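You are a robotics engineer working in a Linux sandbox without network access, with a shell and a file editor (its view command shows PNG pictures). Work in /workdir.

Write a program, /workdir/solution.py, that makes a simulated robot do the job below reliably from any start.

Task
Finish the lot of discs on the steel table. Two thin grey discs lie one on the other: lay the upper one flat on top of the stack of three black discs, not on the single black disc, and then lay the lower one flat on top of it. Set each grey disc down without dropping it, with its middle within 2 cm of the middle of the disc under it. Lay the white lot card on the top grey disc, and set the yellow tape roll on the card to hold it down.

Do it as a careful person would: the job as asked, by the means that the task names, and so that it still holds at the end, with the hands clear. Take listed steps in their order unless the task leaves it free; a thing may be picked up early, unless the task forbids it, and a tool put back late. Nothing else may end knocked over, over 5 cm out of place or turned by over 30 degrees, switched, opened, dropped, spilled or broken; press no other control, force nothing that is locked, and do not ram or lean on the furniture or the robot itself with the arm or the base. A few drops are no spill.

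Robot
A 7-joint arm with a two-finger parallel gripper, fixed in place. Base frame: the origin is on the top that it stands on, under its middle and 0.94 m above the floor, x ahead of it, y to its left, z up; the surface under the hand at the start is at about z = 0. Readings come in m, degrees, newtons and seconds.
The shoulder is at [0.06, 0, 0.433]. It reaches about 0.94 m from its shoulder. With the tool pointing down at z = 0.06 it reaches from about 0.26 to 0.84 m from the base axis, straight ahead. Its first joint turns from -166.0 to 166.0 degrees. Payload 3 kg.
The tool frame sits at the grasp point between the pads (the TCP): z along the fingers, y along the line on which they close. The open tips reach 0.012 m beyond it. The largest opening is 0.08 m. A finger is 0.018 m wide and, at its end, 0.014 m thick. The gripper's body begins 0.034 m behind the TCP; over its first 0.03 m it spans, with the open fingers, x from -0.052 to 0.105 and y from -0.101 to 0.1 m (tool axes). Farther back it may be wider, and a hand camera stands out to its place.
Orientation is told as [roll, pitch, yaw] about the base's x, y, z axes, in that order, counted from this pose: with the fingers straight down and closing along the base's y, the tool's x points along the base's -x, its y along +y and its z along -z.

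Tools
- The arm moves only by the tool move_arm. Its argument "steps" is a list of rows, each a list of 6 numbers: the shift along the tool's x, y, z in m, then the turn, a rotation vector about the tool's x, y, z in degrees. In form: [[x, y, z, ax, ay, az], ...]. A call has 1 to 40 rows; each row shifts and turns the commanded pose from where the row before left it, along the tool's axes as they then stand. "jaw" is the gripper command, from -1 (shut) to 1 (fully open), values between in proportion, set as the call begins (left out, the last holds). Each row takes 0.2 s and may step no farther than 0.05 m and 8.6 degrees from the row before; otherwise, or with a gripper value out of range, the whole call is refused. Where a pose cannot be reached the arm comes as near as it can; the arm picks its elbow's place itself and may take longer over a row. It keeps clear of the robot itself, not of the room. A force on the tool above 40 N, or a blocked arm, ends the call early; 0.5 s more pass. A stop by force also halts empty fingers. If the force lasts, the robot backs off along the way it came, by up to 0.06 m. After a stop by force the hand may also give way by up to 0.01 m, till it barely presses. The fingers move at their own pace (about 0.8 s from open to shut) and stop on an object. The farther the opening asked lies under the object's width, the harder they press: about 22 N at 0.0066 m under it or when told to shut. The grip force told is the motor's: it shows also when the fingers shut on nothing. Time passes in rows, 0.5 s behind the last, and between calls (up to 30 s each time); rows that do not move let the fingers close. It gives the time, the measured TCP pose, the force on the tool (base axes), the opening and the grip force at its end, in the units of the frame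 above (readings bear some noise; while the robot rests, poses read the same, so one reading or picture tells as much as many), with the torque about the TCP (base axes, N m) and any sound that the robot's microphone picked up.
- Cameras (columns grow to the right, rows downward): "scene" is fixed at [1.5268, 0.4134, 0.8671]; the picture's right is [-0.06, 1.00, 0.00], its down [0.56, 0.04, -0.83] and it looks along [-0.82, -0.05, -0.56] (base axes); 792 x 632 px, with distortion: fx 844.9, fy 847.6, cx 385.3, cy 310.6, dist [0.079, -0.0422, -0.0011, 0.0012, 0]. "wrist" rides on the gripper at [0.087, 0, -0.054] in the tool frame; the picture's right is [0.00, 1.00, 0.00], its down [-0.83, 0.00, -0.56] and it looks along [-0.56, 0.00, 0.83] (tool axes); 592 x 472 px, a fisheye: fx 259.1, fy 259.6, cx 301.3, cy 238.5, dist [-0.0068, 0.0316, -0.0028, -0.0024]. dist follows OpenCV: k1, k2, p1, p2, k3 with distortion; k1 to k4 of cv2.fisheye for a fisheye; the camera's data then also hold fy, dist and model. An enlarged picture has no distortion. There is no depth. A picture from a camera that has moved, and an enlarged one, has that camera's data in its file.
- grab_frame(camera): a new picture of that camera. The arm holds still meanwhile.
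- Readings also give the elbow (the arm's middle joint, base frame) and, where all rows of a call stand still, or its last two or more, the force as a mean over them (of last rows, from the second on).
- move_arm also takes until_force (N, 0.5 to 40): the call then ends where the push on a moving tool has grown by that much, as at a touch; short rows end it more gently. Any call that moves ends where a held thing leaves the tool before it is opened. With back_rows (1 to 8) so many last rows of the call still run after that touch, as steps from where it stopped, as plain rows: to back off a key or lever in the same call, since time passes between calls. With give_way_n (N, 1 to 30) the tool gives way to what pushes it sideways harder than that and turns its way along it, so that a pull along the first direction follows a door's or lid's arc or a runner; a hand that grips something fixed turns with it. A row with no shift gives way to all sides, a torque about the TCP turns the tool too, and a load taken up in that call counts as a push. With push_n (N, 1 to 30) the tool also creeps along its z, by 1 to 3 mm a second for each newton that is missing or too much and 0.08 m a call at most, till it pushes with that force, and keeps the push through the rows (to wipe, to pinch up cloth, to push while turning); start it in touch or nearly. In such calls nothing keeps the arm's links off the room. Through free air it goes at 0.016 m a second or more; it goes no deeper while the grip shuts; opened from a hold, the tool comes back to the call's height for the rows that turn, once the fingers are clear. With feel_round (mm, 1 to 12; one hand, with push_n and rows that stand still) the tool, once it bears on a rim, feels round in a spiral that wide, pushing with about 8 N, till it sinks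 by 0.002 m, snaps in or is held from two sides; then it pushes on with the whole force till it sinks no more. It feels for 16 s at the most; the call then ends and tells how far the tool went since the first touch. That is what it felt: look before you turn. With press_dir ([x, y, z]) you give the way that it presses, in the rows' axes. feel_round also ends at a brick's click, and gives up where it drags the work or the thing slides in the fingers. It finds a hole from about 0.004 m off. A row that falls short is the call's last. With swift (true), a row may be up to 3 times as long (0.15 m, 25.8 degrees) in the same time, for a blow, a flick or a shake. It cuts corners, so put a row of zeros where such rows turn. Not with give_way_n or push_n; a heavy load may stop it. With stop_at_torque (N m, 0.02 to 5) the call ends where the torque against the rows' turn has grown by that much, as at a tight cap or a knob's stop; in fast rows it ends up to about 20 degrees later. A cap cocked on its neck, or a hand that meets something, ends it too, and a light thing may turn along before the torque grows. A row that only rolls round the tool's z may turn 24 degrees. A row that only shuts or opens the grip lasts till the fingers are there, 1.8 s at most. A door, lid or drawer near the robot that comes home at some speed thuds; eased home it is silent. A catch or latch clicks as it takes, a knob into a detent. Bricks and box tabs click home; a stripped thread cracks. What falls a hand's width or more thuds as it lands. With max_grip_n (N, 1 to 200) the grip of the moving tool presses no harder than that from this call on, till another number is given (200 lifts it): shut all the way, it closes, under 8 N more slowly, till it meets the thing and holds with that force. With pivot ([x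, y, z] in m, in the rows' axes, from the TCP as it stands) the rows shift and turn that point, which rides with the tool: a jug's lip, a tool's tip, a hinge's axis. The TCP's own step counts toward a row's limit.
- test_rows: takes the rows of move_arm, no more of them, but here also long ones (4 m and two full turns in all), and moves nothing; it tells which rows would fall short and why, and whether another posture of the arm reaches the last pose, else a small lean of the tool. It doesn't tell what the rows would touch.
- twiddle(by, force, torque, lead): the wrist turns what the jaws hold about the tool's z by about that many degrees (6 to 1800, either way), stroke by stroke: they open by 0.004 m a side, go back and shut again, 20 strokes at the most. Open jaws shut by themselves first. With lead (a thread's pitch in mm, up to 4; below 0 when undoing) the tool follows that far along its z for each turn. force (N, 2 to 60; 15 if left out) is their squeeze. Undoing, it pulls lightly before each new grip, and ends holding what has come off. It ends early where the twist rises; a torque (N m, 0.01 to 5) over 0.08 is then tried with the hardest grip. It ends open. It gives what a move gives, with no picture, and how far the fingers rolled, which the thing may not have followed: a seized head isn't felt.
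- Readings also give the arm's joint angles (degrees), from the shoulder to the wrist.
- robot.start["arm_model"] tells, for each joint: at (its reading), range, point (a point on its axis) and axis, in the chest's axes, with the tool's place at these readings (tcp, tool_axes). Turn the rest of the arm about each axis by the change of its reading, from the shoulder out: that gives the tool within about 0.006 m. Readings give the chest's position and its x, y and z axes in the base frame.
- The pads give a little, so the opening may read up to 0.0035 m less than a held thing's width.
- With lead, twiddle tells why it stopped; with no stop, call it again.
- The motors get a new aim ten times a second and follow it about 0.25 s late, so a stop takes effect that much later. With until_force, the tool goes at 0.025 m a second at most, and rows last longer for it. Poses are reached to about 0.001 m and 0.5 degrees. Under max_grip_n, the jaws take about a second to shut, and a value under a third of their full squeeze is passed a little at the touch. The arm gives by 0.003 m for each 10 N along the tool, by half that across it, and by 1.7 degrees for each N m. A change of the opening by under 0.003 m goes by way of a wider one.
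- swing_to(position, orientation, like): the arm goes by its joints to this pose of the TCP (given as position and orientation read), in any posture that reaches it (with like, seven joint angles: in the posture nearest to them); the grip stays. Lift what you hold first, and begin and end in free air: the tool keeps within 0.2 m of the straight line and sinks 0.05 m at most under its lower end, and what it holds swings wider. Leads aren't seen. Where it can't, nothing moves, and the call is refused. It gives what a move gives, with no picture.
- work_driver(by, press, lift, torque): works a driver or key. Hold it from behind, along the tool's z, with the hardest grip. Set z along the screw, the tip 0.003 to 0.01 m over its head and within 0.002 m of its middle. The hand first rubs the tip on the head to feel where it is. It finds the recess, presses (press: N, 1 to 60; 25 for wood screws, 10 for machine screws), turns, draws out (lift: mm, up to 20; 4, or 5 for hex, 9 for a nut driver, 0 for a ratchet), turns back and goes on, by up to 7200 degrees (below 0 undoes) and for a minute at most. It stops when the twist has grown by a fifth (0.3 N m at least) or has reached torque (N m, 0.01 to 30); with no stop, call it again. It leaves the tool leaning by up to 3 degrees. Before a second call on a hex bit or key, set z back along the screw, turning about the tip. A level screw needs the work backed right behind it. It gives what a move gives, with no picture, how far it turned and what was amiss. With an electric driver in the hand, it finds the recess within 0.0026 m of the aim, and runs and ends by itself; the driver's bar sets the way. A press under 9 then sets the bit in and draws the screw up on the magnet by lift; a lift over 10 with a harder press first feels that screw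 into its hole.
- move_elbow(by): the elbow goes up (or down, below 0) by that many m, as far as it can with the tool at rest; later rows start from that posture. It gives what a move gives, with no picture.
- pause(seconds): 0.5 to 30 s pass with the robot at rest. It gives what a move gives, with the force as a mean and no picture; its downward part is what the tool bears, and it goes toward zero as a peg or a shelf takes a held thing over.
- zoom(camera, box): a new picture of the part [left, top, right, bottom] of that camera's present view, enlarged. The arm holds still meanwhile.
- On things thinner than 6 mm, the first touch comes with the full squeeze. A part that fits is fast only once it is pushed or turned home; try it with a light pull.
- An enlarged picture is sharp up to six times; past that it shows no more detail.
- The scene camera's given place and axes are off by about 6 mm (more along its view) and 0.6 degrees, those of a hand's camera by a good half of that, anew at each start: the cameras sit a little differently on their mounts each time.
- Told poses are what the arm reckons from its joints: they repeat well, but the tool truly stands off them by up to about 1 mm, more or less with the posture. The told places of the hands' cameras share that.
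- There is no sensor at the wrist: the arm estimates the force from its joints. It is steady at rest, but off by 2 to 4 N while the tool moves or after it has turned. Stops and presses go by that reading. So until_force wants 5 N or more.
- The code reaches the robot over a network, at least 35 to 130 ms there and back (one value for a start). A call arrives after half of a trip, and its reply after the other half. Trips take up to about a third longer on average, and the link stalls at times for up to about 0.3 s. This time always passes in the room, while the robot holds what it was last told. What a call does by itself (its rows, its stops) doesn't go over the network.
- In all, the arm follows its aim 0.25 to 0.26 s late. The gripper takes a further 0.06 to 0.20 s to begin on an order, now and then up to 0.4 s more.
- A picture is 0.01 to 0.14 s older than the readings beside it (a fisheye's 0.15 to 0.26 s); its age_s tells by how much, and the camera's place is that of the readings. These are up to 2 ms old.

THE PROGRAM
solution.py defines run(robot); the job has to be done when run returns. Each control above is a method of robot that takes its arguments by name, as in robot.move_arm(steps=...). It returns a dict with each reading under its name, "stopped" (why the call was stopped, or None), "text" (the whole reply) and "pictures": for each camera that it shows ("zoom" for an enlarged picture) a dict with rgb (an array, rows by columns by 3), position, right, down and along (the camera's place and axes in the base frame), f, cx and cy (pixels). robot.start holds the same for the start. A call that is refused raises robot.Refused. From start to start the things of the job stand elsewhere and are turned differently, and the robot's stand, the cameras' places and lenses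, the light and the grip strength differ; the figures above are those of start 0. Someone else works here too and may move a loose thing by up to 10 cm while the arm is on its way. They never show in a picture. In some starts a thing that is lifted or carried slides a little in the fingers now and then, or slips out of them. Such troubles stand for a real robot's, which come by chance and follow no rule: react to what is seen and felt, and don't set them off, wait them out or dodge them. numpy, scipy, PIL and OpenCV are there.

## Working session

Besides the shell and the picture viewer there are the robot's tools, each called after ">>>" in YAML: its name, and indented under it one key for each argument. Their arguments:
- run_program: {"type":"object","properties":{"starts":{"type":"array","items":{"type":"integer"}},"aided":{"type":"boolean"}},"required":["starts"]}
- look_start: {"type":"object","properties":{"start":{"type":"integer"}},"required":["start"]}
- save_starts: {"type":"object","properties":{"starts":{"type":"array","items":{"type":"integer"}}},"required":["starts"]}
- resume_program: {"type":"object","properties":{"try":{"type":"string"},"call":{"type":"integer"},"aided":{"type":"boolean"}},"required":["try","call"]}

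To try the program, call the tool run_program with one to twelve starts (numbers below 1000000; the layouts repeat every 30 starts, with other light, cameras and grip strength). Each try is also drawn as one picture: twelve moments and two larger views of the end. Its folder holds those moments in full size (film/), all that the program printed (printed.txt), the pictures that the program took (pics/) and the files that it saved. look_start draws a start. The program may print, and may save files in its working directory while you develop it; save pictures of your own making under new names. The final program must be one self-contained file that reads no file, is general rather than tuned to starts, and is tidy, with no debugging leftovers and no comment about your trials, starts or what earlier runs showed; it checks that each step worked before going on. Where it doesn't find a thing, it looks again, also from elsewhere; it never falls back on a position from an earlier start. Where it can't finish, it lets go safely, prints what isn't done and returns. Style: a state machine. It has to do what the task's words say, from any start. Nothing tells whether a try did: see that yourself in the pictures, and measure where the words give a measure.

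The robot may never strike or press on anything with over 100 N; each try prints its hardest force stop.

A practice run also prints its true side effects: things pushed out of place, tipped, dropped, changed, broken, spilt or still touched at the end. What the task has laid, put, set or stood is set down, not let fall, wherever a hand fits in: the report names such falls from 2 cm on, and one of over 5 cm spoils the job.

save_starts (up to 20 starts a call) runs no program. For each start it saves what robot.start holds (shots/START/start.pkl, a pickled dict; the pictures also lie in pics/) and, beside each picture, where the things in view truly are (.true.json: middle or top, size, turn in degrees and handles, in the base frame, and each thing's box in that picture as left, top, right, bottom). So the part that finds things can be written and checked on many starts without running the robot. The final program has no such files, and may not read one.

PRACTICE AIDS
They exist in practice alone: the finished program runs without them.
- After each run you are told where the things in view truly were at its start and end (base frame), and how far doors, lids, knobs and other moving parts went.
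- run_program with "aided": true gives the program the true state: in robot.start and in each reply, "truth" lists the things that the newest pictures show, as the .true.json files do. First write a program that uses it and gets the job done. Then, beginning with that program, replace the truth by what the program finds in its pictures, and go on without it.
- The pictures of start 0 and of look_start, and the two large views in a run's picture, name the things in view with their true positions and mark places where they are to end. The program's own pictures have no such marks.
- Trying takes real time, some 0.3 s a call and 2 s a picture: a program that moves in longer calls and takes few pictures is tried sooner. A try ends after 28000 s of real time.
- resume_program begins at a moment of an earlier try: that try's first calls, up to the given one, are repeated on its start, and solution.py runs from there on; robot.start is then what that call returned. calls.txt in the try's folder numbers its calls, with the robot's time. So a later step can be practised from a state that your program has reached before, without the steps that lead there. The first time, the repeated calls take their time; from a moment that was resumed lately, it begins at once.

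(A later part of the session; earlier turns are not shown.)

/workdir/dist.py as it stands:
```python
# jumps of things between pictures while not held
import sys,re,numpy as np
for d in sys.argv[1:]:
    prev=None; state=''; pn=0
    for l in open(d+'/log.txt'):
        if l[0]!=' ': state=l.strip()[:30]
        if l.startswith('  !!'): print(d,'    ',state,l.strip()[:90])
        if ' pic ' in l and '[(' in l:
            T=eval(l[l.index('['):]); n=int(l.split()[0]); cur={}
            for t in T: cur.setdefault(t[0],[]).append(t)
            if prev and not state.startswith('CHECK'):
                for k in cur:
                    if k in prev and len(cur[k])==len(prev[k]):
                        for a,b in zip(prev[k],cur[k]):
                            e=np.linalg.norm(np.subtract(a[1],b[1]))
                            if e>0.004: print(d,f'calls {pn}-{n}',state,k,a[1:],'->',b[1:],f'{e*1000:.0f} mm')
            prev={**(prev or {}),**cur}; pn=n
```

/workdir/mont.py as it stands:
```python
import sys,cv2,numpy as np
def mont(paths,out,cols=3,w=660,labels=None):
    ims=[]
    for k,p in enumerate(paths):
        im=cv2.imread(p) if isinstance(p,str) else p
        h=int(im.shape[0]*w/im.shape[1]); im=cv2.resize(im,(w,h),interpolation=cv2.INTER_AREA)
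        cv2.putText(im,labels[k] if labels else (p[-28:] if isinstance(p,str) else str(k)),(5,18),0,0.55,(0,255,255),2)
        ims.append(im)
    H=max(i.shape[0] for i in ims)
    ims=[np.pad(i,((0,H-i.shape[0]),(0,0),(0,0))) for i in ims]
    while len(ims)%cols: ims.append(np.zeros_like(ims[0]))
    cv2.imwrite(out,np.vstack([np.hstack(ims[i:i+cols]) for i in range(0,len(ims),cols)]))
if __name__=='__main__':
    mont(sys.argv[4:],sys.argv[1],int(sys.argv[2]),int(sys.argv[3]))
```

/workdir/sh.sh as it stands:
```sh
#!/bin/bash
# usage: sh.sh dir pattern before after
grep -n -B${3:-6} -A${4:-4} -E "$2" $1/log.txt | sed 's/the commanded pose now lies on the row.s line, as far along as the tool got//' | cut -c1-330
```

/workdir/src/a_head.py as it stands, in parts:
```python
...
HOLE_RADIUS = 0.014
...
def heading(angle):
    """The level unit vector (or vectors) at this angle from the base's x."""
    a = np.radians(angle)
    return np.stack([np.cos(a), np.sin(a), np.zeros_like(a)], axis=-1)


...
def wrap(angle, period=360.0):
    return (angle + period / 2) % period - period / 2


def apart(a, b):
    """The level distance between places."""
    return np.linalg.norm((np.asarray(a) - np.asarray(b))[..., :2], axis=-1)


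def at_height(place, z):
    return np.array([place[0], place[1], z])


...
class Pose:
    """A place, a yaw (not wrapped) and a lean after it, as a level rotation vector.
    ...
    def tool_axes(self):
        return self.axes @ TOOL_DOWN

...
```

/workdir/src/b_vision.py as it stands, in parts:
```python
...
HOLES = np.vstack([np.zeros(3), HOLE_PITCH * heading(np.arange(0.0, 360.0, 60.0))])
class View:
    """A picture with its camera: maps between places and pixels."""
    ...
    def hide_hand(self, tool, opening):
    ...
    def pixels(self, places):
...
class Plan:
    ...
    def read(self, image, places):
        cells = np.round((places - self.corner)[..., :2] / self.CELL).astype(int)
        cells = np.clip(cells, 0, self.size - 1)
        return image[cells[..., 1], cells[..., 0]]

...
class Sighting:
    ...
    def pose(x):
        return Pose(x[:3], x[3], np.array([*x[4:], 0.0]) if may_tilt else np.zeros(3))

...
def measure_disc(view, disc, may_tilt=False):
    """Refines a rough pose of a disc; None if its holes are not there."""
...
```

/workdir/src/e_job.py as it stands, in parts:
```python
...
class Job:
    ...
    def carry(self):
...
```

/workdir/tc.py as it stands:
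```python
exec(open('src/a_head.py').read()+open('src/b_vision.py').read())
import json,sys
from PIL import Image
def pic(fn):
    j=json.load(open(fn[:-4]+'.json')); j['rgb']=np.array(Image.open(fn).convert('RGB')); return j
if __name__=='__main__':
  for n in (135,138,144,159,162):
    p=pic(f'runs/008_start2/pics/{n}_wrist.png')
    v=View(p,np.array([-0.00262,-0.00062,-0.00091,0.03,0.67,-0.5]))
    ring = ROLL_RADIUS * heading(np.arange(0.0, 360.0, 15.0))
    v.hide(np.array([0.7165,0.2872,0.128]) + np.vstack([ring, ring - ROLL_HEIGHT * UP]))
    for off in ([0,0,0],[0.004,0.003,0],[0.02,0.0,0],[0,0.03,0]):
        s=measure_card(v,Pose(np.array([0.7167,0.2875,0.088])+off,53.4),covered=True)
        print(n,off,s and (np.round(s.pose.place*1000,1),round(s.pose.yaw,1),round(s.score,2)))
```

>>> run_program:
  starts: [19,20,21,22,23,24,25,26,27,29,30,31]
  aided: true

```text
start 19: the program ran to its end; ended at 263 s after 144 calls; force stops 0; side effects: none; picture: runs/016_start19/film.png
truly, at the start (base frame, m): thin grey disc middle [0.48, 0.02, 0.02], turned 180.0 degrees; black disc middle [0.805, -0.3, 0.05], turned -170.0 degrees; thin grey disc middle [0.47, -0.04, 0.007], turned 180.0 degrees; index card middle [0.908, 0.054, 0.001], turned -170.0 degrees; tape roll middle [0.695, 0.036, 0.02], turned 180.0 degrees; marker quill middle [0.395, -0.4, 0.223], slid to -0.0 (shut 0.0, open 0.055); marker head middle [0.268, -0.4, 0.304], turned to 0.0 degrees (shut -100.0, open 100.0); marker pilot tube middle [0.302, -0.4, 0.45]; air valve middle [0.61, -0.5, 0.023], turned -160.0 degrees
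truly, at the end (base frame, m): thin grey disc middle [0.805, -0.3, 0.067], turned 38.0 degrees; black disc middle [0.805, -0.3, 0.05], turned -170.0 degrees; thin grey disc middle [0.806, -0.3, 0.08], turned -22.0 degrees; index card middle [0.778, -0.291, 0.087], turned 158.0 degrees; tape roll middle [0.776, -0.291, 0.108], turned 153.0 degrees; marker quill middle [0.395, -0.4, 0.223], slid to -0.0 (shut 0.0, open 0.055); black disc middle [0.803, -0.302, 0.03], turned -170.0 degrees; marker head middle [0.268, -0.4, 0.304], turned to 0.0 degrees (shut -100.0, open 100.0); marker pilot tube middle [0.302, -0.4, 0.45]; black disc middle [0.804, -0.297, 0.01], turned -172.0 degrees
truly, parts that move: marker quill slides from 0 (shut) to 55 (open) mm: -0 at the start, -0 to -0 on the way, -0 at the end; marker head turns from -100 (shut) to 100 (open) degrees: 0 at the start, 0 to 0 on the way, 0 at the end
TAKE: the tape roll is no longer where it was seen
The lot is finished.

start 20: the program ran to its end; ended at 209 s after 117 calls; force stops 0; side effects: none; picture: runs/016_start20/film.png
truly, at the start (base frame, m): thin grey disc middle [0.29, 0.318, 0.02], turned -135.0 degrees; black disc middle [0.746, 0.322, 0.05], turned -125.0 degrees; thin grey disc middle [0.325, 0.269, 0.007], turned -135.0 degrees; index card middle [0.567, 0.556, 0.001], turned 94.0 degrees; tape roll middle [0.516, 0.375, 0.02], turned -135.0 degrees; marker quill middle [0.527, -0.039, 0.223], slid to -0.0 (shut 0.0, open 0.055)
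truly, at the end (base frame, m): thin grey disc middle [0.747, 0.323, 0.067], turned 175.0 degrees; black disc middle [0.746, 0.322, 0.05], turned -125.0 degrees; thin grey disc middle [0.748, 0.324, 0.08], turned -156.0 degrees; index card middle [0.75, 0.325, 0.087], turned 70.0 degrees; tape roll middle [0.749, 0.326, 0.108], turned -155.0 degrees; marker quill middle [0.527, -0.039, 0.223], slid to -0.0 (shut 0.0, open 0.055); black disc middle [0.746, 0.319, 0.03], turned -125.0 degrees; black disc middle [0.744, 0.324, 0.01], turned -127.0 degrees
truly, parts that move: marker quill slides from 0 (shut) to 55 (open) mm: -0 at the start, -0 to -0 on the way, -0 at the end; marker head turns from -100 (shut) to 100 (open) degrees: 0 at the start, 0 to 0 on the way, 0 at the end
The lot is finished.

start 21: the program ran to its end; ended at 227 s after 128 calls; force stops 0; side effects: none; picture: runs/016_start21/film.png
truly, at the start (base frame, m): thin grey disc middle [0.29, 0.318, 0.02], turned -135.0 degrees; black disc middle [0.746, 0.322, 0.05], turned -125.0 degrees; thin grey disc middle [0.325, 0.269, 0.007], turned -135.0 degrees; index card middle [0.442, 0.496, 0.001], turned 41.0 degrees; tape roll middle [0.498, 0.615, 0.02], turned 82.0 degrees; marker quill middle [0.527, -0.039, 0.223], slid to -0.0 (shut 0.0, open 0.055); black disc middle [0.746, 0.319, 0.03], turned -125.0 degrees; marker head middle [0.437, -0.129, 0.304], turned to 0.0 degrees (shut -100.0, open 100.0); black disc middle [0.744, 0.324, 0.01], turned -127.0 degrees; air valve middle [0.75, 0.043, 0.023], turned -115.0 degrees
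truly, at the end (base frame, m): thin grey disc middle [0.747, 0.324, 0.067], turned 175.0 degrees; black disc middle [0.746, 0.322, 0.05], turned -125.0 degrees; thin grey disc middle [0.748, 0.325, 0.08], turned -67.0 degrees; index card middle [0.746, 0.326, 0.087], turned 10.0 degrees; tape roll middle [0.748, 0.326, 0.108], turned 48.0 degrees; marker quill middle [0.527, -0.039, 0.223], slid to -0.0 (shut 0.0, open 0.055); black disc middle [0.746, 0.319, 0.03], turned -125.0 degrees; black disc middle [0.744, 0.324, 0.01], turned -127.0 degrees
truly, parts that move: marker quill slides from 0 (shut) to 55 (open) mm: -0 at the start, -0 to -0 on the way, -0 at the end; marker head turns from -100 (shut) to 100 (open) degrees: 0 at the start, 0 to 0 on the way, 0 at the end
TAKE: the lot card is no longer where it was seen
The lot is finished.

start 22: the program ran to its end; ended at 271 s after 149 calls; force stops 0; side effects: none; picture: runs/016_start22/film.png
truly, at the start (base frame, m): thin grey disc middle [0.29, 0.318, 0.02], turned -135.0 degrees; black disc middle [0.746, 0.322, 0.05], turned -125.0 degrees; thin grey disc middle [0.325, 0.269, 0.007], turned -135.0 degrees; index card middle [0.566, 0.546, 0.001], turned 98.0 degrees; tape roll middle [0.426, 0.525, 0.02], turned -126.0 degrees
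truly, at the end (base frame, m): thin grey disc middle [0.748, 0.321, 0.067], turned 175.0 degrees; black disc middle [0.746, 0.322, 0.05], turned -125.0 degrees; thin grey disc middle [0.749, 0.322, 0.08], turned -155.0 degrees; index card middle [0.749, 0.32, 0.087], turned 85.0 degrees; tape roll middle [0.749, 0.32, 0.108], turned -161.0 degrees; marker quill middle [0.527, -0.039, 0.223], slid to -0.0 (shut 0.0, open 0.055); black disc middle [0.746, 0.319, 0.03], turned -125.0 degrees; black disc middle [0.744, 0.324, 0.01], turned -127.0 degrees; marker head middle [0.437, -0.129, 0.304], turned to 0.0 degrees (shut -100.0, open 100.0); marker pilot tube middle [0.461, -0.104, 0.45]
truly, parts that move: marker quill slides from 0 (shut) to 55 (open) mm: -0 at the start, -0 to -0 on the way, -0 at the end; marker head turns from -100 (shut) to 100 (open) degrees: 0 at the start, 0 to 0 on the way, 0 at the end
TAKE: the fingers did not get hold of the lot card
The lot is finished.

start 23: the program ran to its end; ended at 260 s after 138 calls; force stops 1, the hardest at 40 N; side effects: none; picture: runs/016_start23/film.png
truly, at the start (base frame, m): thin grey disc middle [0.254, 0.283, 0.02], turned -135.0 degrees; black disc middle [0.711, 0.287, 0.05], turned -125.0 degrees; thin grey disc middle [0.29, 0.233, 0.007], turned -135.0 degrees; index card middle [0.551, 0.624, 0.001], turned -137.0 degrees; tape roll middle [0.481, 0.34, 0.02], turned -135.0 degrees
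truly, at the end (base frame, m): thin grey disc middle [0.713, 0.287, 0.067], turned -156.0 degrees; black disc middle [0.711, 0.287, 0.05], turned -125.0 degrees; thin grey disc middle [0.714, 0.288, 0.08], turned -156.0 degrees; index card middle [0.714, 0.288, 0.087], turned -171.0 degrees; tape roll middle [0.714, 0.289, 0.108], turned -156.0 degrees; marker quill middle [0.491, -0.074, 0.223], slid to -0.0 (shut 0.0, open 0.055); black disc middle [0.711, 0.284, 0.03], turned -125.0 degrees; black disc middle [0.708, 0.288, 0.01], turned -127.0 degrees; marker head middle [0.402, -0.164, 0.304], turned to 0.0 degrees (shut -100.0, open 100.0)
truly, parts that move: marker quill slides from 0 (shut) to 55 (open) mm: -0 at the start, -0 to -0 on the way, -0 at the end; marker head turns from -100 (shut) to 100 (open) degrees: 0 at the start, 0 to 0 on the way, 0 at the end
SET_DOWN: the upper grey disc did not come down where it should
The lot is finished.

start 24: the program ran to its end; ended at 238 s after 128 calls; force stops 0; side effects: none; picture: runs/016_start24/film.png
truly, at the start (base frame, m): thin grey disc middle [0.255, 0.283, 0.02], turned -135.0 degrees; black disc middle [0.711, 0.286, 0.05], turned -125.0 degrees; thin grey disc middle [0.29, 0.233, 0.007], turned -135.0 degrees; index card middle [0.549, 0.625, 0.001], turned 61.0 degrees; tape roll middle [0.431, 0.51, 0.02], turned 105.0 degrees
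truly, at the end (base frame, m): thin grey disc middle [0.712, 0.286, 0.067], turned -156.0 degrees; black disc middle [0.711, 0.286, 0.05], turned -125.0 degrees; thin grey disc middle [0.714, 0.286, 0.08], turned -156.0 degrees; index card middle [0.714, 0.286, 0.087], turned 24.0 degrees; tape roll middle [0.713, 0.286, 0.108], turned 67.0 degrees; marker quill middle [0.491, -0.074, 0.223], slid to -0.0 (shut 0.0, open 0.055); black disc middle [0.711, 0.284, 0.03], turned -125.0 degrees; black disc middle [0.708, 0.288, 0.01], turned -127.0 degrees; marker head middle [0.402, -0.164, 0.304], turned to 0.0 degrees (shut -100.0, open 100.0)
truly, parts that move: marker quill slides from 0 (shut) to 55 (open) mm: -0 at the start, -0 to -0 on the way, -0 at the end; marker head turns from -100 (shut) to 100 (open) degrees: 0 at the start, 0 to 0 on the way, 0 at the end
TAKE: the tape roll is no longer where it was seen
The lot is finished.

start 25: the program ran to its end; ended at 217 s after 117 calls; force stops 0; side effects: none; picture: runs/016_start25/film.png
truly, at the start (base frame, m): thin grey disc middle [0.29, 0.318, 0.02], turned -135.0 degrees; black disc middle [0.746, 0.322, 0.05], turned -125.0 degrees; thin grey disc middle [0.325, 0.269, 0.007], turned -135.0 degrees; index card middle [0.55, 0.597, 0.001], turned -81.0 degrees; tape roll middle [0.524, 0.445, 0.02], turned 46.0 degrees; marker quill middle [0.527, -0.039, 0.223], slid to -0.0 (shut 0.0, open 0.055); marker head middle [0.437, -0.129, 0.304], turned to 0.0 degrees (shut -100.0, open 100.0); air valve middle [0.75, 0.043, 0.023], turned -115.0 degrees
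truly, at the end (base frame, m): thin grey disc middle [0.748, 0.323, 0.067], turned 175.0 degrees; black disc middle [0.746, 0.322, 0.05], turned -125.0 degrees; thin grey disc middle [0.748, 0.325, 0.08], turned -155.0 degrees; index card middle [0.749, 0.326, 0.087], turned -110.0 degrees; tape roll middle [0.749, 0.328, 0.108], turned 26.0 degrees; marker quill middle [0.527, -0.039, 0.223], slid to -0.0 (shut 0.0, open 0.055); black disc middle [0.746, 0.319, 0.03], turned -125.0 degrees; black disc middle [0.744, 0.324, 0.01], turned -127.0 degrees
truly, parts that move: marker quill slides from 0 (shut) to 55 (open) mm: -0 at the start, -0 to -0 on the way, -0 at the end; marker head turns from -100 (shut) to 100 (open) degrees: 0 at the start, 0 to 0 on the way, 0 at the end
The lot is finished.

start 26: the program ran to its end; ended at 318 s after 159 calls; force stops 0; side effects: none; picture: runs/016_start26/film.png
truly, at the start (base frame, m): thin grey disc middle [0.325, 0.354, 0.02], turned -135.0 degrees; black disc middle [0.781, 0.357, 0.05], turned -125.0 degrees; thin grey disc middle [0.361, 0.304, 0.007], turned -135.0 degrees; index card middle [0.633, 0.617, 0.001], turned -25.0 degrees; tape roll middle [0.543, 0.519, 0.02], turned -46.0 degrees
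truly, at the end (base frame, m): thin grey disc middle [0.781, 0.357, 0.067], turned 86.0 degrees; black disc middle [0.781, 0.357, 0.05], turned -125.0 degrees; thin grey disc middle [0.782, 0.356, 0.08], turned -94.0 degrees; index card middle [0.753, 0.342, 0.087], turned -48.0 degrees; tape roll middle [0.754, 0.34, 0.108], turned -63.0 degrees; marker quill middle [0.562, -0.003, 0.223], slid to -0.0 (shut 0.0, open 0.055); black disc middle [0.782, 0.355, 0.03], turned -125.0 degrees; black disc middle [0.779, 0.359, 0.01], turned -127.0 degrees; marker head middle [0.472, -0.093, 0.304], turned to 0.0 degrees (shut -100.0, open 100.0)
truly, parts that move: marker quill slides from 0 (shut) to 55 (open) mm: -0 at the start, -0 to -0 on the way, -0 at the end; marker head turns from -100 (shut) to 100 (open) degrees: 0 at the start, 0 to 0 on the way, 0 at the end
The lot is finished.

start 27: the program ran to its end; ended at 216 s after 117 calls; force stops 0; side effects: none; picture: runs/016_start27/film.png
truly, at the start (base frame, m): thin grey disc middle [0.29, 0.318, 0.02], turned -135.0 degrees; black disc middle [0.746, 0.322, 0.05], turned -125.0 degrees; thin grey disc middle [0.325, 0.269, 0.007], turned -135.0 degrees; index card middle [0.579, 0.535, 0.001], turned 167.0 degrees; tape roll middle [0.413, 0.516, 0.02], turned -167.0 degrees; marker quill middle [0.527, -0.039, 0.223], slid to -0.0 (shut 0.0, open 0.055); marker pilot tube middle [0.461, -0.104, 0.45]; marker head middle [0.437, -0.129, 0.304], turned to 0.0 degrees (shut -100.0, open 100.0); air valve middle [0.75, 0.042, 0.023], turned -115.0 degrees
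truly, at the end (base frame, m): thin grey disc middle [0.748, 0.321, 0.067], turned 175.0 degrees; black disc middle [0.746, 0.322, 0.05], turned -125.0 degrees; thin grey disc middle [0.749, 0.322, 0.08], turned -155.0 degrees; index card middle [0.747, 0.322, 0.087], turned 145.0 degrees; tape roll middle [0.747, 0.321, 0.108], turned 158.0 degrees; marker quill middle [0.527, -0.039, 0.223], slid to -0.0 (shut 0.0, open 0.055); black disc middle [0.746, 0.319, 0.03], turned -125.0 degrees; black disc middle [0.744, 0.324, 0.01], turned -127.0 degrees; marker head middle [0.437, -0.129, 0.304], turned to 0.0 degrees (shut -100.0, open 100.0); marker pilot tube middle [0.461, -0.104, 0.45]
truly, parts that move: marker quill slides from 0 (shut) to 55 (open) mm: -0 at the start, -0 to -0 on the way, -0 at the end; marker head turns from -100 (shut) to 100 (open) degrees: 0 at the start, 0 to 0 on the way, 0 at the end
The lot is finished.

start 29: the program ran to its end; ended at 251 s after 143 calls; force stops 0; side effects: none; picture: runs/016_start29/film.png
truly, at the start (base frame, m): thin grey disc middle [0.29, 0.318, 0.02], turned -135.0 degrees; black disc middle [0.746, 0.322, 0.05], turned -125.0 degrees; thin grey disc middle [0.325, 0.269, 0.007], turned -135.0 degrees; index card middle [0.502, 0.586, 0.001], turned -24.0 degrees; tape roll middle [0.461, 0.458, 0.02], turned 142.0 degrees
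truly, at the end (base frame, m): thin grey disc middle [0.748, 0.323, 0.067], turned 174.0 degrees; black disc middle [0.746, 0.322, 0.05], turned -125.0 degrees; thin grey disc middle [0.749, 0.324, 0.08], turned -67.0 degrees; index card middle [0.749, 0.324, 0.087], turned -51.0 degrees; tape roll middle [0.749, 0.324, 0.108], turned 123.0 degrees; marker quill middle [0.527, -0.039, 0.223], slid to -0.0 (shut 0.0, open 0.055); black disc middle [0.746, 0.319, 0.03], turned -125.0 degrees; black disc middle [0.744, 0.324, 0.01], turned -127.0 degrees
truly, parts that move: marker quill slides from 0 (shut) to 55 (open) mm: -0 at the start, -0 to -0 on the way, -0 at the end; marker head turns from -100 (shut) to 100 (open) degrees: 0 at the start, 0 to 0 on the way, 0 at the end
TAKE: the fingers met something above the lower grey disc
TAKE: the tape roll is no longer where it was seen
The lot is finished.

start 30: the program ran to its end; ended at 304 s after 159 calls; force stops 0; side effects: none; picture: runs/016_start30/film.png
truly, at the start (base frame, m): thin grey disc middle [0.29, 0.318, 0.02], turned -135.0 degrees; black disc middle [0.746, 0.322, 0.05], turned -125.0 degrees; thin grey disc middle [0.325, 0.269, 0.007], turned -135.0 degrees; index card middle [0.641, 0.598, 0.001], turned -50.0 degrees; tape roll middle [0.499, 0.571, 0.02], turned 146.0 degrees
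truly, at the end (base frame, m): thin grey disc middle [0.748, 0.323, 0.067], turned 176.0 degrees; black disc middle [0.746, 0.322, 0.05], turned -125.0 degrees; thin grey disc middle [0.75, 0.324, 0.08], turned -155.0 degrees; index card middle [0.753, 0.324, 0.087], turned -80.0 degrees; tape roll middle [0.753, 0.324, 0.108], turned 127.0 degrees; marker quill middle [0.527, -0.039, 0.223], slid to -0.0 (shut 0.0, open 0.055); black disc middle [0.746, 0.319, 0.03], turned -125.0 degrees; black disc middle [0.744, 0.324, 0.01], turned -127.0 degrees; marker head middle [0.437, -0.129, 0.304], turned to 0.0 degrees (shut -100.0, open 100.0); marker pilot tube middle [0.461, -0.104, 0.45]
truly, parts that move: marker quill slides from 0 (shut) to 55 (open) mm: -0 at the start, -0 to -0 on the way, -0 at the end; marker head turns from -100 (shut) to 100 (open) degrees: 0 at the start, 0 to 0 on the way, 0 at the end
The lot is finished.

start 31: the program ran to its end; ended at 313 s after 159 calls; force stops 0; side effects: none; picture: runs/016_start31/film.png
truly, at the start (base frame, m): thin grey disc middle [0.48, 0.02, 0.02], turned 180.0 degrees; black disc middle [0.805, -0.3, 0.05], turned -170.0 degrees; thin grey disc middle [0.47, -0.04, 0.007], turned 180.0 degrees; index card middle [0.919, 0.061, 0.001], turned -72.0 degrees; tape roll middle [0.815, -0.044, 0.02], turned 178.0 degrees; marker quill middle [0.395, -0.4, 0.223], slid to -0.0 (shut 0.0, open 0.055); marker head middle [0.268, -0.4, 0.304], turned to 0.0 degrees (shut -100.0, open 100.0); air valve middle [0.61, -0.5, 0.023], turned -160.0 degrees; orange air line middle [0.142, -0.426, 0.004]; air valve middle [0.07, -0.16, 0.023], turned 150.0 degrees
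truly, at the end (base frame, m): thin grey disc middle [0.807, -0.301, 0.067], turned 38.0 degrees; black disc middle [0.805, -0.3, 0.05], turned -170.0 degrees; thin grey disc middle [0.809, -0.301, 0.08], turned -142.0 degrees; index card middle [0.777, -0.29, 0.087], turned -97.0 degrees; tape roll middle [0.777, -0.29, 0.108], turned 151.0 degrees; marker quill middle [0.395, -0.4, 0.223], slid to -0.0 (shut 0.0, open 0.055); marker head middle [0.268, -0.4, 0.304], turned to 0.0 degrees (shut -100.0, open 100.0); black disc middle [0.803, -0.302, 0.03], turned -170.0 degrees; black disc middle [0.804, -0.297, 0.01], turned -172.0 degrees
truly, parts that move: marker quill slides from 0 (shut) to 55 (open) mm: -0 at the start, -0 to -0 on the way, -0 at the end; marker head turns from -100 (shut) to 100 (open) degrees: 0 at the start, 0 to 0 on the way, 0 at the end
The lot is finished.
```

```bash
cd /workdir && python3 dist.py runs/016_* | cut -c1-200; echo == 23; ./sh.sh runs/016_start23 '!!' 16 22 | cut -c1-290
```

```text
runs/016_start19 calls 77-87 FIND the lot card [812.1, -2.4 index  ([0.908, 0.054, 0.001], -170.0, 0) -> ([0.817, 0.001, 0.001], -169.0, 0) 105 mm
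runs/016_start19 calls 110-115 TAKE the tape roll [694.9, 35. tape r ([0.695, 0.036, 0.02], 180.0, 0) -> ([0.637, 0.028, 0.02], 175.0, 0) 59 mm
runs/016_start19      TAKE the tape roll [694.9, 35. !! Setback the tape roll is no longer where it was seen
runs/016_start21 calls 71-76 TAKE the lot card [441.2, 496. index  ([0.442, 0.496, 0.001], 41.0, 0) -> ([0.368, 0.453, 0.001], 42.0, 0) 86 mm
runs/016_start21      TAKE the lot card [441.2, 496. !! Setback the lot card is no longer where it was seen
runs/016_start22      TAKE the lot card [566.0, 545. !! Setback the fingers did not get hold of the lot card
runs/016_start22 calls 76-88 FIND the lot card [565.9, 546. index  ([0.566, 0.546, 0.001], 98.0, 0) -> ([0.629, 0.532, 0.001], 99.0, 0) 65 mm
runs/016_start22 calls 93-103 FIND the lot card [551.5, 485. index  ([0.629, 0.532, 0.001], 99.0, 0) -> ([0.552, 0.488, 0.001], 98.0, 0) 89 mm
runs/016_start23      SET_DOWN the upper grey disc [ !! Setback the upper grey disc did not come down where it should
runs/016_start23 calls 30-46 FIND the upper grey disc [712. thin g ([0.254, 0.283, 0.02], -135.0, 0) -> ([0.711, 0.286, 0.067], -156.0, 0) 459 mm
runs/016_start24 calls 94-99 TAKE the tape roll [430.9, 511 tape r ([0.431, 0.51, 0.02], 105.0, 0) -> ([0.383, 0.453, 0.02], 104.0, 0) 75 mm
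runs/016_start24      TAKE the tape roll [430.9, 511 !! Setback the tape roll is no longer where it was seen
runs/016_start26 calls 103-113 FIND the lot card [537.6, 452. index  ([0.633, 0.617, 0.001], -25.0, 0) -> ([0.538, 0.453, 0.001], -25.0, 0) 190 mm
runs/016_start29      TAKE the lower grey disc [328. !! Setback the fingers met something above the lower grey disc
runs/016_start29 calls 109-114 TAKE the tape roll [459.7, 457 tape r ([0.461, 0.458, 0.02], 142.0, 0) -> ([0.409, 0.402, 0.02], 143.0, 0) 76 mm
runs/016_start29      TAKE the tape roll [459.7, 457 !! Setback the tape roll is no longer where it was seen
runs/016_start30 calls 103-113 FIND the lot card [545.8, 543. index  ([0.641, 0.598, 0.001], -50.0, 0) -> ([0.55, 0.547, 0.001], -50.0, 0) 104 mm
runs/016_start31 calls 103-113 FIND the lot card [789.8, 60.9 index  ([0.919, 0.061, 0.001], -72.0, 0) -> ([0.802, 0.06, 0.001], -72.0, 0) 117 mm
== 23
32-   28 move_arm n9 {} t 39.9 [0.289, 0.2751, 0.077] [0.0, 0.2, 75.1] F [-1.1, -0.1, -0.9] op 0.056 g 0.2 q3 -0.6 q4 157.0  
33-   30 pic wrist [('thin g', [0.254, 0.283, 0.02], -135.0, 0), ('black ', [0.711, 0.287, 0.05], -125.0, 0), ('thin g', [0.29, 0.233, 0.007], -135.0, 0), ('index ', [0.551, 0.624, 0.001], -137.0, 0), ('tape r', [0.481, 0.34, 0.02], -135.0, 0)]
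34-   31 move_arm n1 {} t 41.9 [0.2887, 0.2748, 0.0691] [0.0, 0.1, 75.1] F [-1.3, 1.1, -0.4] op 0.056 g 0.0 q3 -0.7 q4 156.3  
35-   32 move_arm n9 {'until_force': 6.0} t 44.3 [0.2887, 0.2747, 0.0423] [0.0, 0.1, 75.1] F [-1.0, -1.6, -1.1] op 0.056 g 0.0 q3 -0.8 q4 153.8  
36-   33 move_arm n22 {'until_force': 6.0} t 49.2 [0.2887, 0.2748, 0.0274] [0.0, 0.1, 75.1] F [0.9, 0.1, 2.0] op 0.056 g 0.1 q3 -0.8 q4 152.2  
37-   34 move_arm n1 {'jaw': -1.0} t 54.8 [0.2875, 0.2744, 0.027] [0.1, 0.2, 75.3] F [-2.0, -1.3, 2.1] op 0.0464 g 6.7 q3 -0.8 q4 152.3  
38-   35 move_arm n1 {'jaw': -1.0} t 56.1 [0.2876, 0.2744, 0.027] [0.2, 0.2, 75.2] F [-2.6, -1.3, 1.0] op 0.0463 g 33.5 q3 -0.7 q4 152.2  
39-  -> CARRY thing [255.1, 283.6, 26.0] y105.2 t0.0 grip [288.4, 274.9, 27.0] y75.2 t0.0 cpu 0.1
40-CARRY the upper grey disc [255.1, 283.6, 26.0] y105.2 t0.0
41-   36 move_arm n18 {} t 60.3 [0.3199, 0.2927, 0.0993] [-1.0, 0.0, 75.3] F [0.5, -0.6, -18.0] op 0.0462 g 33.5 q3 -1.9 q4 153.5  
42-   37 move_arm n29 {} t 66.7 [0.7393, 0.2665, 0.097] [-1.1, 0.0, 53.8] F [-0.6, 0.2, -17.6] op 0.0462 g 33.1 q3 -1.9 q4 76.7  
43-  -> SET_DOWN thing [255.1, 283.6, 26.0] y105.2 t0.0 grip [288.4, 274.9, 27.0] y75.2 t0.0 cpu 0.0
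44-SET_DOWN the upper grey disc [255.1, 283.6, 26.0] y105.2 t0.0
45-   38 move_arm n6 {'until_force': 15.2} t 68.5 [0.7392, 0.2664, 0.0801] [-1.2, 0.0, 53.9] F [-0.1, -0.6, -17.2] op 0.0462 g 33.3 q3 -1.8 q4 75.5  
46-   39 move_arm n26 {'until_force': 15.2} t 73.6 [0.7422, 0.2678, 0.077] [-0.5, -0.3, 54.0] F [2.6, -1.2, -0.8] op 0.0602 g 0.0 q3 -1.2 q4 73.8 stopped in row 23: the force on the tool passed its limit at 40 N (the readings are from after the stop); the commanded pose is now the measured
47-   40 move_arm n14 {'until_force': 15.2} t 77.0 [0.7401, 0.2677, 0.0726] [0.0, -0.1, 54.0] F [4.0, -0.1, 10.5] op 0.0468 g 1.2 q3 -1.0 q4 73.5  
48:  !! Setback the upper grey disc did not come down where it should
49-RECOVER the upper grey disc [255.1, 283.6, 26.0] y105.2 t0.0
50-   41 move_arm n1 {'jaw': 0.4} t 78.8 [0.7401, 0.2676, 0.0726] [0.0, -0.1, 53.9] F [2.3, -0.5, -1.1] op 0.0557 g 0.2 q3 -1.0 q4 73.5  
51-   42 move_arm n5 {} t 80.3 [0.7371, 0.2667, 0.0904] [0.0, -0.1, 53.9] F [1.1, -1.8, -2.1] op 0.0557 g 0.0 q3 -0.9 q4 76.3  
52-   43 move_arm n4 {} t 81.7 [0.7371, 0.2669, 0.1974] [0.3, 0.2, 54.0] F [-0.3, 1.2, -1.5] op 0.0557 g 0.0 q3 -0.6 q4 80.7  
53-  -> FIND thing [712.3, 287.9, 71.6] y84.0 t0.1 grip None cpu 0.0
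54-FIND the upper grey disc [712.3, 287.9, 71.6] y84.0 t0.1
55-   44 swing_to n0 {} t 83.8 [0.6323, 0.2845, 0.2004] [0.3, -0.1, 2.4] F [0.9, -0.9, 0.0] op 0.0557 g 0.0 q3 -5.0 q4 107.1  
56-   46 pic wrist [('thin g', [0.711, 0.286, 0.067], -156.0, 0), ('black ', [0.711, 0.287, 0.05], -125.0, 0), ('thin g', [0.29, 0.233, 0.007], -135.0, 0), ('index ', [0.551, 0.624, 0.001], -137.0, 0), ('tape r', [0.481, 0.34, 0.02], -135.0, 0)]
57-  -> PLAN thing [711.7, 287.0, 73.0] y-155.9 t0.0 grip None cpu 0.2
58-PLAN the upper grey disc [711.7, 287.0, 73.0] y-155.9 t0.0
59-  -> TAKE thing [711.7, 287.0, 73.0] y-155.9 t0.0 grip [739.6, 266.8, 74.0] y54.1 t0.0 cpu 0.0
60-TAKE the upper grey disc [711.7, 287.0, 73.0] y-155.9 t0.0
61-   47 swing_to n0 {} t 87.0 [0.6999, 0.268, 0.2003] [-0.1, 0.2, 54.1] F [-1.5, -0.3, -0.5] op 0.0557 g 0.1 q3 6.0 q4 92.0  
62-   48 move_arm n1 {'jaw': 0.4} t 87.8 [0.6997, 0.2684, 0.2003] [-0.1, 0.2, 54.1] F [-1.5, -0.7, -0.3] op 0.0557 g 0.1 q3 6.0 q4 92.0  
63-   49 move_arm n6 {} t 89.6 [0.7396, 0.2672, 0.1245] [-0.1, 0.2, 54.1] F [-0.8, 0.3, 0.9] op 0.0557 g 0.1 q3 5.3 q4 77.5  
64-   51 pic wrist [('thin g', [0.711, 0.286, 0.067], -156.0, 0), ('black ', [0.711, 0.287, 0.05], -125.0, 0), ('thin g', [0.29, 0.233, 0.007], -135.0, 0), ('index ', [0.551, 0.624, 0.001], -137.0, 0), ('tape r', [0.481, 0.34, 0.02], -135.0, 0)]
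65-   52 move_arm n1 {} t 91.6 [0.7396, 0.2671, 0.1156] [-0.1, 0.2, 54.1] F [-2.3, -0.8, 0.2] op 0.0557 g 0.0 q3 5.2 q4 76.9  
66-   53 move_arm n9 {'until_force': 6.0} t 94.0 [0.7393, 0.2674, 0.0886] [-0.1, 0.2, 54.1] F [1.7, 2.6, 0.5] op 0.0557 g 0.0 q3 5.1 q4 74.9  
67-   54 move_arm n22 {'until_force': 6.0} t 99.0 [0.7397, 0.2675, 0.0739] [-0.1, 0.2, 54.1] F [0.8, -0.5, -0.1] op 0.0557 g 0.1 q3 5.0 q4 73.6  
68-   55 move_arm n1 {'jaw': -1.0} t 104.5 [0.7392, 0.267, 0.0738] [0.0, 0.3, 54.3] F [-2.5, -0.8, 0.4] op 0.0464 g 6.8 q3 5.0 q4 73.7  
69-   56 move_arm n1 {'jaw': -1.0} t 105.8 [0.7392, 0.2669, 0.0738] [0.0, 0.0, 54.3] F [0.6, -0.8, -0.4] op 0.0463 g 34.4 q3 5.1 q4 73.9  
70-  -> CARRY thing [711.8, 287.3, 73.0] y-155.8 t0.0 grip [739.7, 267.2, 74.0] y54.2 t0.0 cpu 0.1
```

```bash
cd /workdir && echo == 22; ./sh.sh runs/016_start22 '!!' 13 12 | sed -E "s/\('(thin g|black )'[^)]*\), //g" | cut -c1-260; echo == 29; ./sh.sh runs/016_start29 '!!.*met' 10 1 | cut -c1-260
```

```text
== 22
91-PLAN the lot card [566.0, 545.8, 2.0] y98.3 t0.0
92-  -> TAKE thing [566.0, 545.8, 2.0] y98.3 t0.0 grip [567.5, 535.9, 12.0] y98.3 t0.0 cpu 0.0
93-TAKE the lot card [566.0, 545.8, 2.0] y98.3 t0.0
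94-   72 swing_to n0 {} t 135.3 [0.5597, 0.4963, 0.1997] [0.1, 0.3, 98.3] F [-1.4, -1.6, 0.2] op 0.0563 g 0.0 q3 7.3 q4 88.6  
95-   73 move_arm n1 {'jaw': 1.0} t 136.5 [0.5593, 0.4964, 0.1995] [0.1, -0.1, 98.3] F [-0.8, -1.3, 0.2] op 0.08 g 0.1 q3 7.5 q4 88.8  
96-   74 move_arm n9 {} t 138.8 [0.5674, 0.5364, 0.0629] [0.1, -0.1, 98.4] F [-0.4, 0.0, 0.2] op 0.08 g 0.0 q3 6.8 q4 69.3  
97-   76 pic wrist [('index ', [0.566, 0.546, 0.001], 98.0, 0), ('tape r', [0.426, 0.525, 0.02], -126.0, 0)]
98-   77 move_arm n1 {} t 140.7 [0.5675, 0.5362, 0.0541] [0.1, 0.0, 98.4] F [-0.2, -0.7, 0.6] op 0.08 g 0.1 q3 6.7 q4 68.3  
99-   78 move_arm n12 {'until_force': 6.0} t 143.7 [0.5669, 0.5354, 0.0177] [0.1, 0.0, 98.4] F [0.4, 0.6, 0.1] op 0.08 g 0.0 q3 6.6 q4 63.8  
100-   79 move_arm n16 {'until_force': 6.0} t 146.8 [0.5678, 0.537, 0.0141] [-0.3, 0.0, 98.2] F [-1.1, 0.1, -0.4] op 0.08 g 0.1 q3 6.4 q4 63.0 stopped in row 13: touch;  
101-   80 move_arm n11 {'until_force': 6.0} t 148.7 [0.5669, 0.5366, 0.0144] [-0.1, -0.1, 98.3] F [0.4, -0.5, 1.5] op 0.08 g 0.1 q3 6.5 q4 63.3 stopped in row 7: touch;  
102-   81 move_arm n1 {'jaw': -1.0} t 154.2 [0.5668, 0.5367, 0.0144] [0.0, 0.1, 98.2] F [-0.1, -0.2, 3.5] op 0.0 g 25.0 q3 6.5 q4 62.9  
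103-   82 move_arm n1 {'jaw': -1.0} t 155.0 [0.5668, 0.5368, 0.0144] [0.0, 0.1, 98.2] F [-0.1, -0.1, 3.4] op 0.0 g 24.9 q3 6.5 q4 62.9  
104:  !! Setback the fingers did not get hold of the lot card
105-RECOVER the lot card [565.9, 546.0, 2.0] y98.2 t0.0
106-   83 move_arm n1 {'jaw': 1.0} t 156.5 [0.5671, 0.5363, 0.0142] [-0.2, 0.1, 98.2] F [-0.8, 0.8, 3.1] op 0.0798 g 0.1 q3 6.4 q4 63.2  
107-   84 move_arm n5 {} t 158.1 [0.5667, 0.5363, 0.0392] [-0.1, 0.1, 98.2] F [0.4, -0.1, -1.1] op 0.08 g 0.0 q3 6.7 q4 66.8  
108-   85 move_arm n6 {} t 160.0 [0.567, 0.5366, 0.1997] [0.0, 0.1, 98.1] F [0.9, 0.3, 0.2] op 0.08 g 0.1 q3 8.9 q4 77.2  
109-  -> FIND thing [565.9, 546.0, 2.0] y98.2 t0.0 grip None cpu 0.0
110-FIND the lot card [565.9, 546.0, 2.0] y98.2 t0.0
111-   86 swing_to n0 {} t 161.3 [0.5515, 0.4669, 0.2007] [0.0, -0.2, 79.6] F [1.5, 1.8, -0.3] op 0.08 g 0.1 q3 6.0 q4 96.9  
112-   88 pic wrist [('index ', [0.629, 0.532, 0.001], 99.0, 0), ('tape r', [0.426, 0.525, 0.02], -126.0, 0)]
113-  -> PLAN thing [629.3, 532.0, 2.0] y98.7 t0.0 grip None cpu 0.1
114-PLAN the lot card [629.3, 532.0, 2.0] y98.7 t0.0
115-  -> DRAG thing [629.3, 532.0, 2.0] y98.7 t0.0 grip [611.7, 535.8, 16.6] y-46.9 t12.0 cpu 0.1
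116-DRAG the lot card [629.3, 532.0, 2.0] y98.7 t0.0
== 29
60-  -> TAKE thing [328.4, 268.8, 13.0] y-73.5 t0.0 grip [352.0, 293.7, 14.0] y136.5 t0.0 cpu 0.0
61-TAKE the lower grey disc [328.4, 268.8, 13.0] y-73.5 t0.0
62-   49 swing_to n0 {} t 84.9 [0.3909, 0.3028, 0.1999] [-0.1, -0.3, 136.5] F [-2.1, 4.3, -1.5] op 0.0564 g 0.0 q3 1.4 q4 147.3  
63-   50 move_arm n1 {'jaw': 0.4} t 85.7 [0.3909, 0.3026, 0.1997] [-0.1, -0.3, 136.6] F [-2.0, 4.6, -1.3] op 0.0564 g 0.1 q3 1.4 q4 147.3  
64-   51 move_arm n9 {} t 88.1 [0.3523, 0.2938, 0.0638] [0.1, 0.0, 136.5] F [-0.5, 2.9, 0.0] op 0.0564 g 0.1 q3 0.0 q4 146.6  
65-   53 pic wrist [('thin g', [0.748, 0.323, 0.067], 174.0, 0), ('black ', [0.746, 0.322, 0.05], -125.0, 0), ('thin g', [0.325, 0.269, 0.007], -135.0, 0), ('index ', [0.502, 0.586, 0.001], -24.0, 0), ('tape r', [0.461, 0.458, 0.02], 142.0, 0)]
66-   54 move_arm n1 {} t 90.1 [0.3514, 0.2947, 0.0561] [0.0, 0.0, 137.0] F [-1.5, 4.1, 0.9] op 0.0564 g 0.0 q3 -0.1 q4 146.0  
67-   55 move_arm n9 {'until_force': 6.0} t 92.5 [0.351, 0.2934, 0.0287] [0.1, 0.0, 137.0] F [-0.6, 0.1, -1.3] op 0.0564 g 0.1 q3 -0.5 q4 143.6  
68-   56 move_arm n22 {'until_force': 6.0} t 95.0 [0.3514, 0.2943, 0.0253] [0.1, 0.0, 137.0] F [-0.1, -0.8, -0.6] op 0.0564 g 0.1 q3 -0.6 q4 143.1 stopped in row 10: touch;  
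69-   57 move_arm n17 {'until_force': 6.0} t 96.4 [0.3514, 0.2943, 0.0253] [0.1, 0.0, 137.0] F [-0.4, -0.7, 0.1] op 0.0564 g 0.1 q3 -0.6 q4 143.1 stopped in row 4: touch;  
70:  !! Setback the fingers met something above the lower grey disc
71-RECOVER the lower grey disc [327.5, 268.9, 13.0] y-73.2 t0.0
```

```bash
cd /workdir && cat > tl.py <<'EOF'
# last-look errors for discs, over all logged runs
from tc import *
import glob,re,os,pickle
def collect():
    out=[]
    for d in sorted(glob.glob('runs/01[136]_*')+glob.glob('runs/008_*')):
        L=open(d+'/log.txt').read().split('\n')
        m=[l for l in L if l.startswith('  mount')][-1]
        a=re.findall(r'\[([^\]]*)\]',m); mount=np.r_[np.array(a[0].split(),float)/1000,np.array(a[1].split(),float)]
        pics=sorted(glob.glob(d+'/pics/*_*.png'))[2:]
        k=-1; state=''; last=None; cal=[]
        for l in L:
            if l and l[0]!=' ': state=l
            if 'move_arm' in l or 'swing_to' in l: last=l
            if ' pic ' in l:
                k+=1
                pos,ori=[eval(x) for x in re.findall(r'\[[^\]]*\]',last)[:2]]
                if state.startswith('CALIB'): cal.append((pics[k],pos,ori))
                if state.startswith('TAKE') and 'disc' in state:
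                    T=eval(l[l.index('['):]); T=[t for t in T if t[0]=='thin g']
                    t=min(T,key=lambda t:apart(t[1],pos)-t[1][2]*3*(apart(t[1],pos)<0.05))
                    if apart(t[1],pos)>0.04: continue
                    out.append(dict(run=d[5:],which=state[9:14],fn=pics[k],mount=mount,pos=pos,ori=ori,truth=t,cal=cal))
    return out
def view_of(c):
    tool=Pose(np.array(c['pos']),c['ori'][2]); v=View(pic(c['fn']),c['mount']); v.hide_hand(tool,0.056); return v,tool
def top_of(t): return min((0.013,0.026,0.073,0.086),key=lambda z:abs(z-0.0065-t[1][2]))
def report(C,verbose=True):
    R={}
    for c in C:
        v,tool=view_of(c); t=c['truth']; z=top_of(t)
        s=measure_disc(v,Pose(at_height(t[1],z)+[0.002,-0.001,0],t[2]+1))
        if not s: print(c['run'],'none'); continue
        u=(tool.place-s.pose.place)*[1,1,0]; u/=np.linalg.norm(u); w=tool.tool_axes[:,0]
        e=(s.pose.place-at_height(t[1],z))*1000; c['seen']=s
        row=[e[0],e[1],e[2],wrap(s.pose.yaw-t[2],60)]
        R.setdefault((c['which'],round(tool.yaw/15)*15),[]).append(row)
        if verbose: print(c['run'],c['which'],'n',len(s.holes),np.round(row,1),'yaw',round(tool.yaw))
    for k,r in sorted(R.items()): print(k,len(r),'mean',np.round(np.mean(r,0),2),'sd',np.round(np.std(r,0),2))
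if __name__=='__main__':
    C=collect(); report(C,False)
    for c in C:
        if c['which']=='lower' and c['run'] in('016_start29','013_start10'):
            v,tool=view_of(c); s=c['seen']; K=3; im=cv2.resize(np.uint8(v.rgb),None,fx=K,fy=K,interpolation=cv2.INTER_CUBIC)
            for m in s.pose.carry(HOLES):
                for p in v.pixels(m+HOLE_RADIUS*heading(np.arange(0,360,15.))): cv2.circle(im,tuple(np.int32((p+0.5)*K)),1,(255,0,0),-1)
            Image.fromarray(im[200:1150,400:1600]).save(f"v/low_{c['run']}_{c['fn'][-13:-10]}.png"); print(c['run'],c['fn'],np.round(s.pose.place*1000,1),s.pose.yaw,s.holes)
EOF
rm -f v/low_*; python3 tl.py; python3 mont.py v/m.png 2 900 v/low_*
```

```text
('lower', 30) 2 mean [ 0.57 -0.13  0.19 -0.12] sd [0.21 0.13 0.39 0.01]
('lower', 75) 16 mean [ 0.52  0.29 -0.14  0.11] sd [0.57 0.65 0.52 0.55]
('lower', 90) 1 mean [ 0.76 -1.75 -0.11  0.15] sd [0. 0. 0. 0.]
('lower', 135) 15 mean [ 1.11  0.37 -0.84  0.51] sd [0.73 0.42 0.49 0.71]
('upper', 30) 3 mean [ 1.08 -0.5  -0.05  0.15] sd [0.34 0.62 0.16 0.19]
('upper', 60) 1 mean [0.78 1.29 0.23 0.25] sd [0. 0. 0. 0.]
('upper', 75) 35 mean [ 0.74  0.6  -0.03  0.32] sd [0.51 0.46 0.32 0.56]
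('upper', 90) 1 mean [ 0.7  -0.85 -0.2  -0.57] sd [0. 0. 0. 0.]
013_start10 runs/013_start10/pics/067_wrist.png [361.  305.2  12.7] -134.8653759938693 [0 1 2 3 5 6]
013_start10 runs/013_start10/pics/086_wrist.png [360.8 304.8  13. ] -134.89908009000922 [0 1 2 3 5 6]
016_start29 runs/016_start29/pics/065_wrist.png [327.5 268.9  12.7] -133.18369614248525 [0 1 2 3 4 5]
016_start29 runs/016_start29/pics/084_wrist.png [327.4 269.1  12.7] -133.154124953967 [0 1 2 3 4 5]
```

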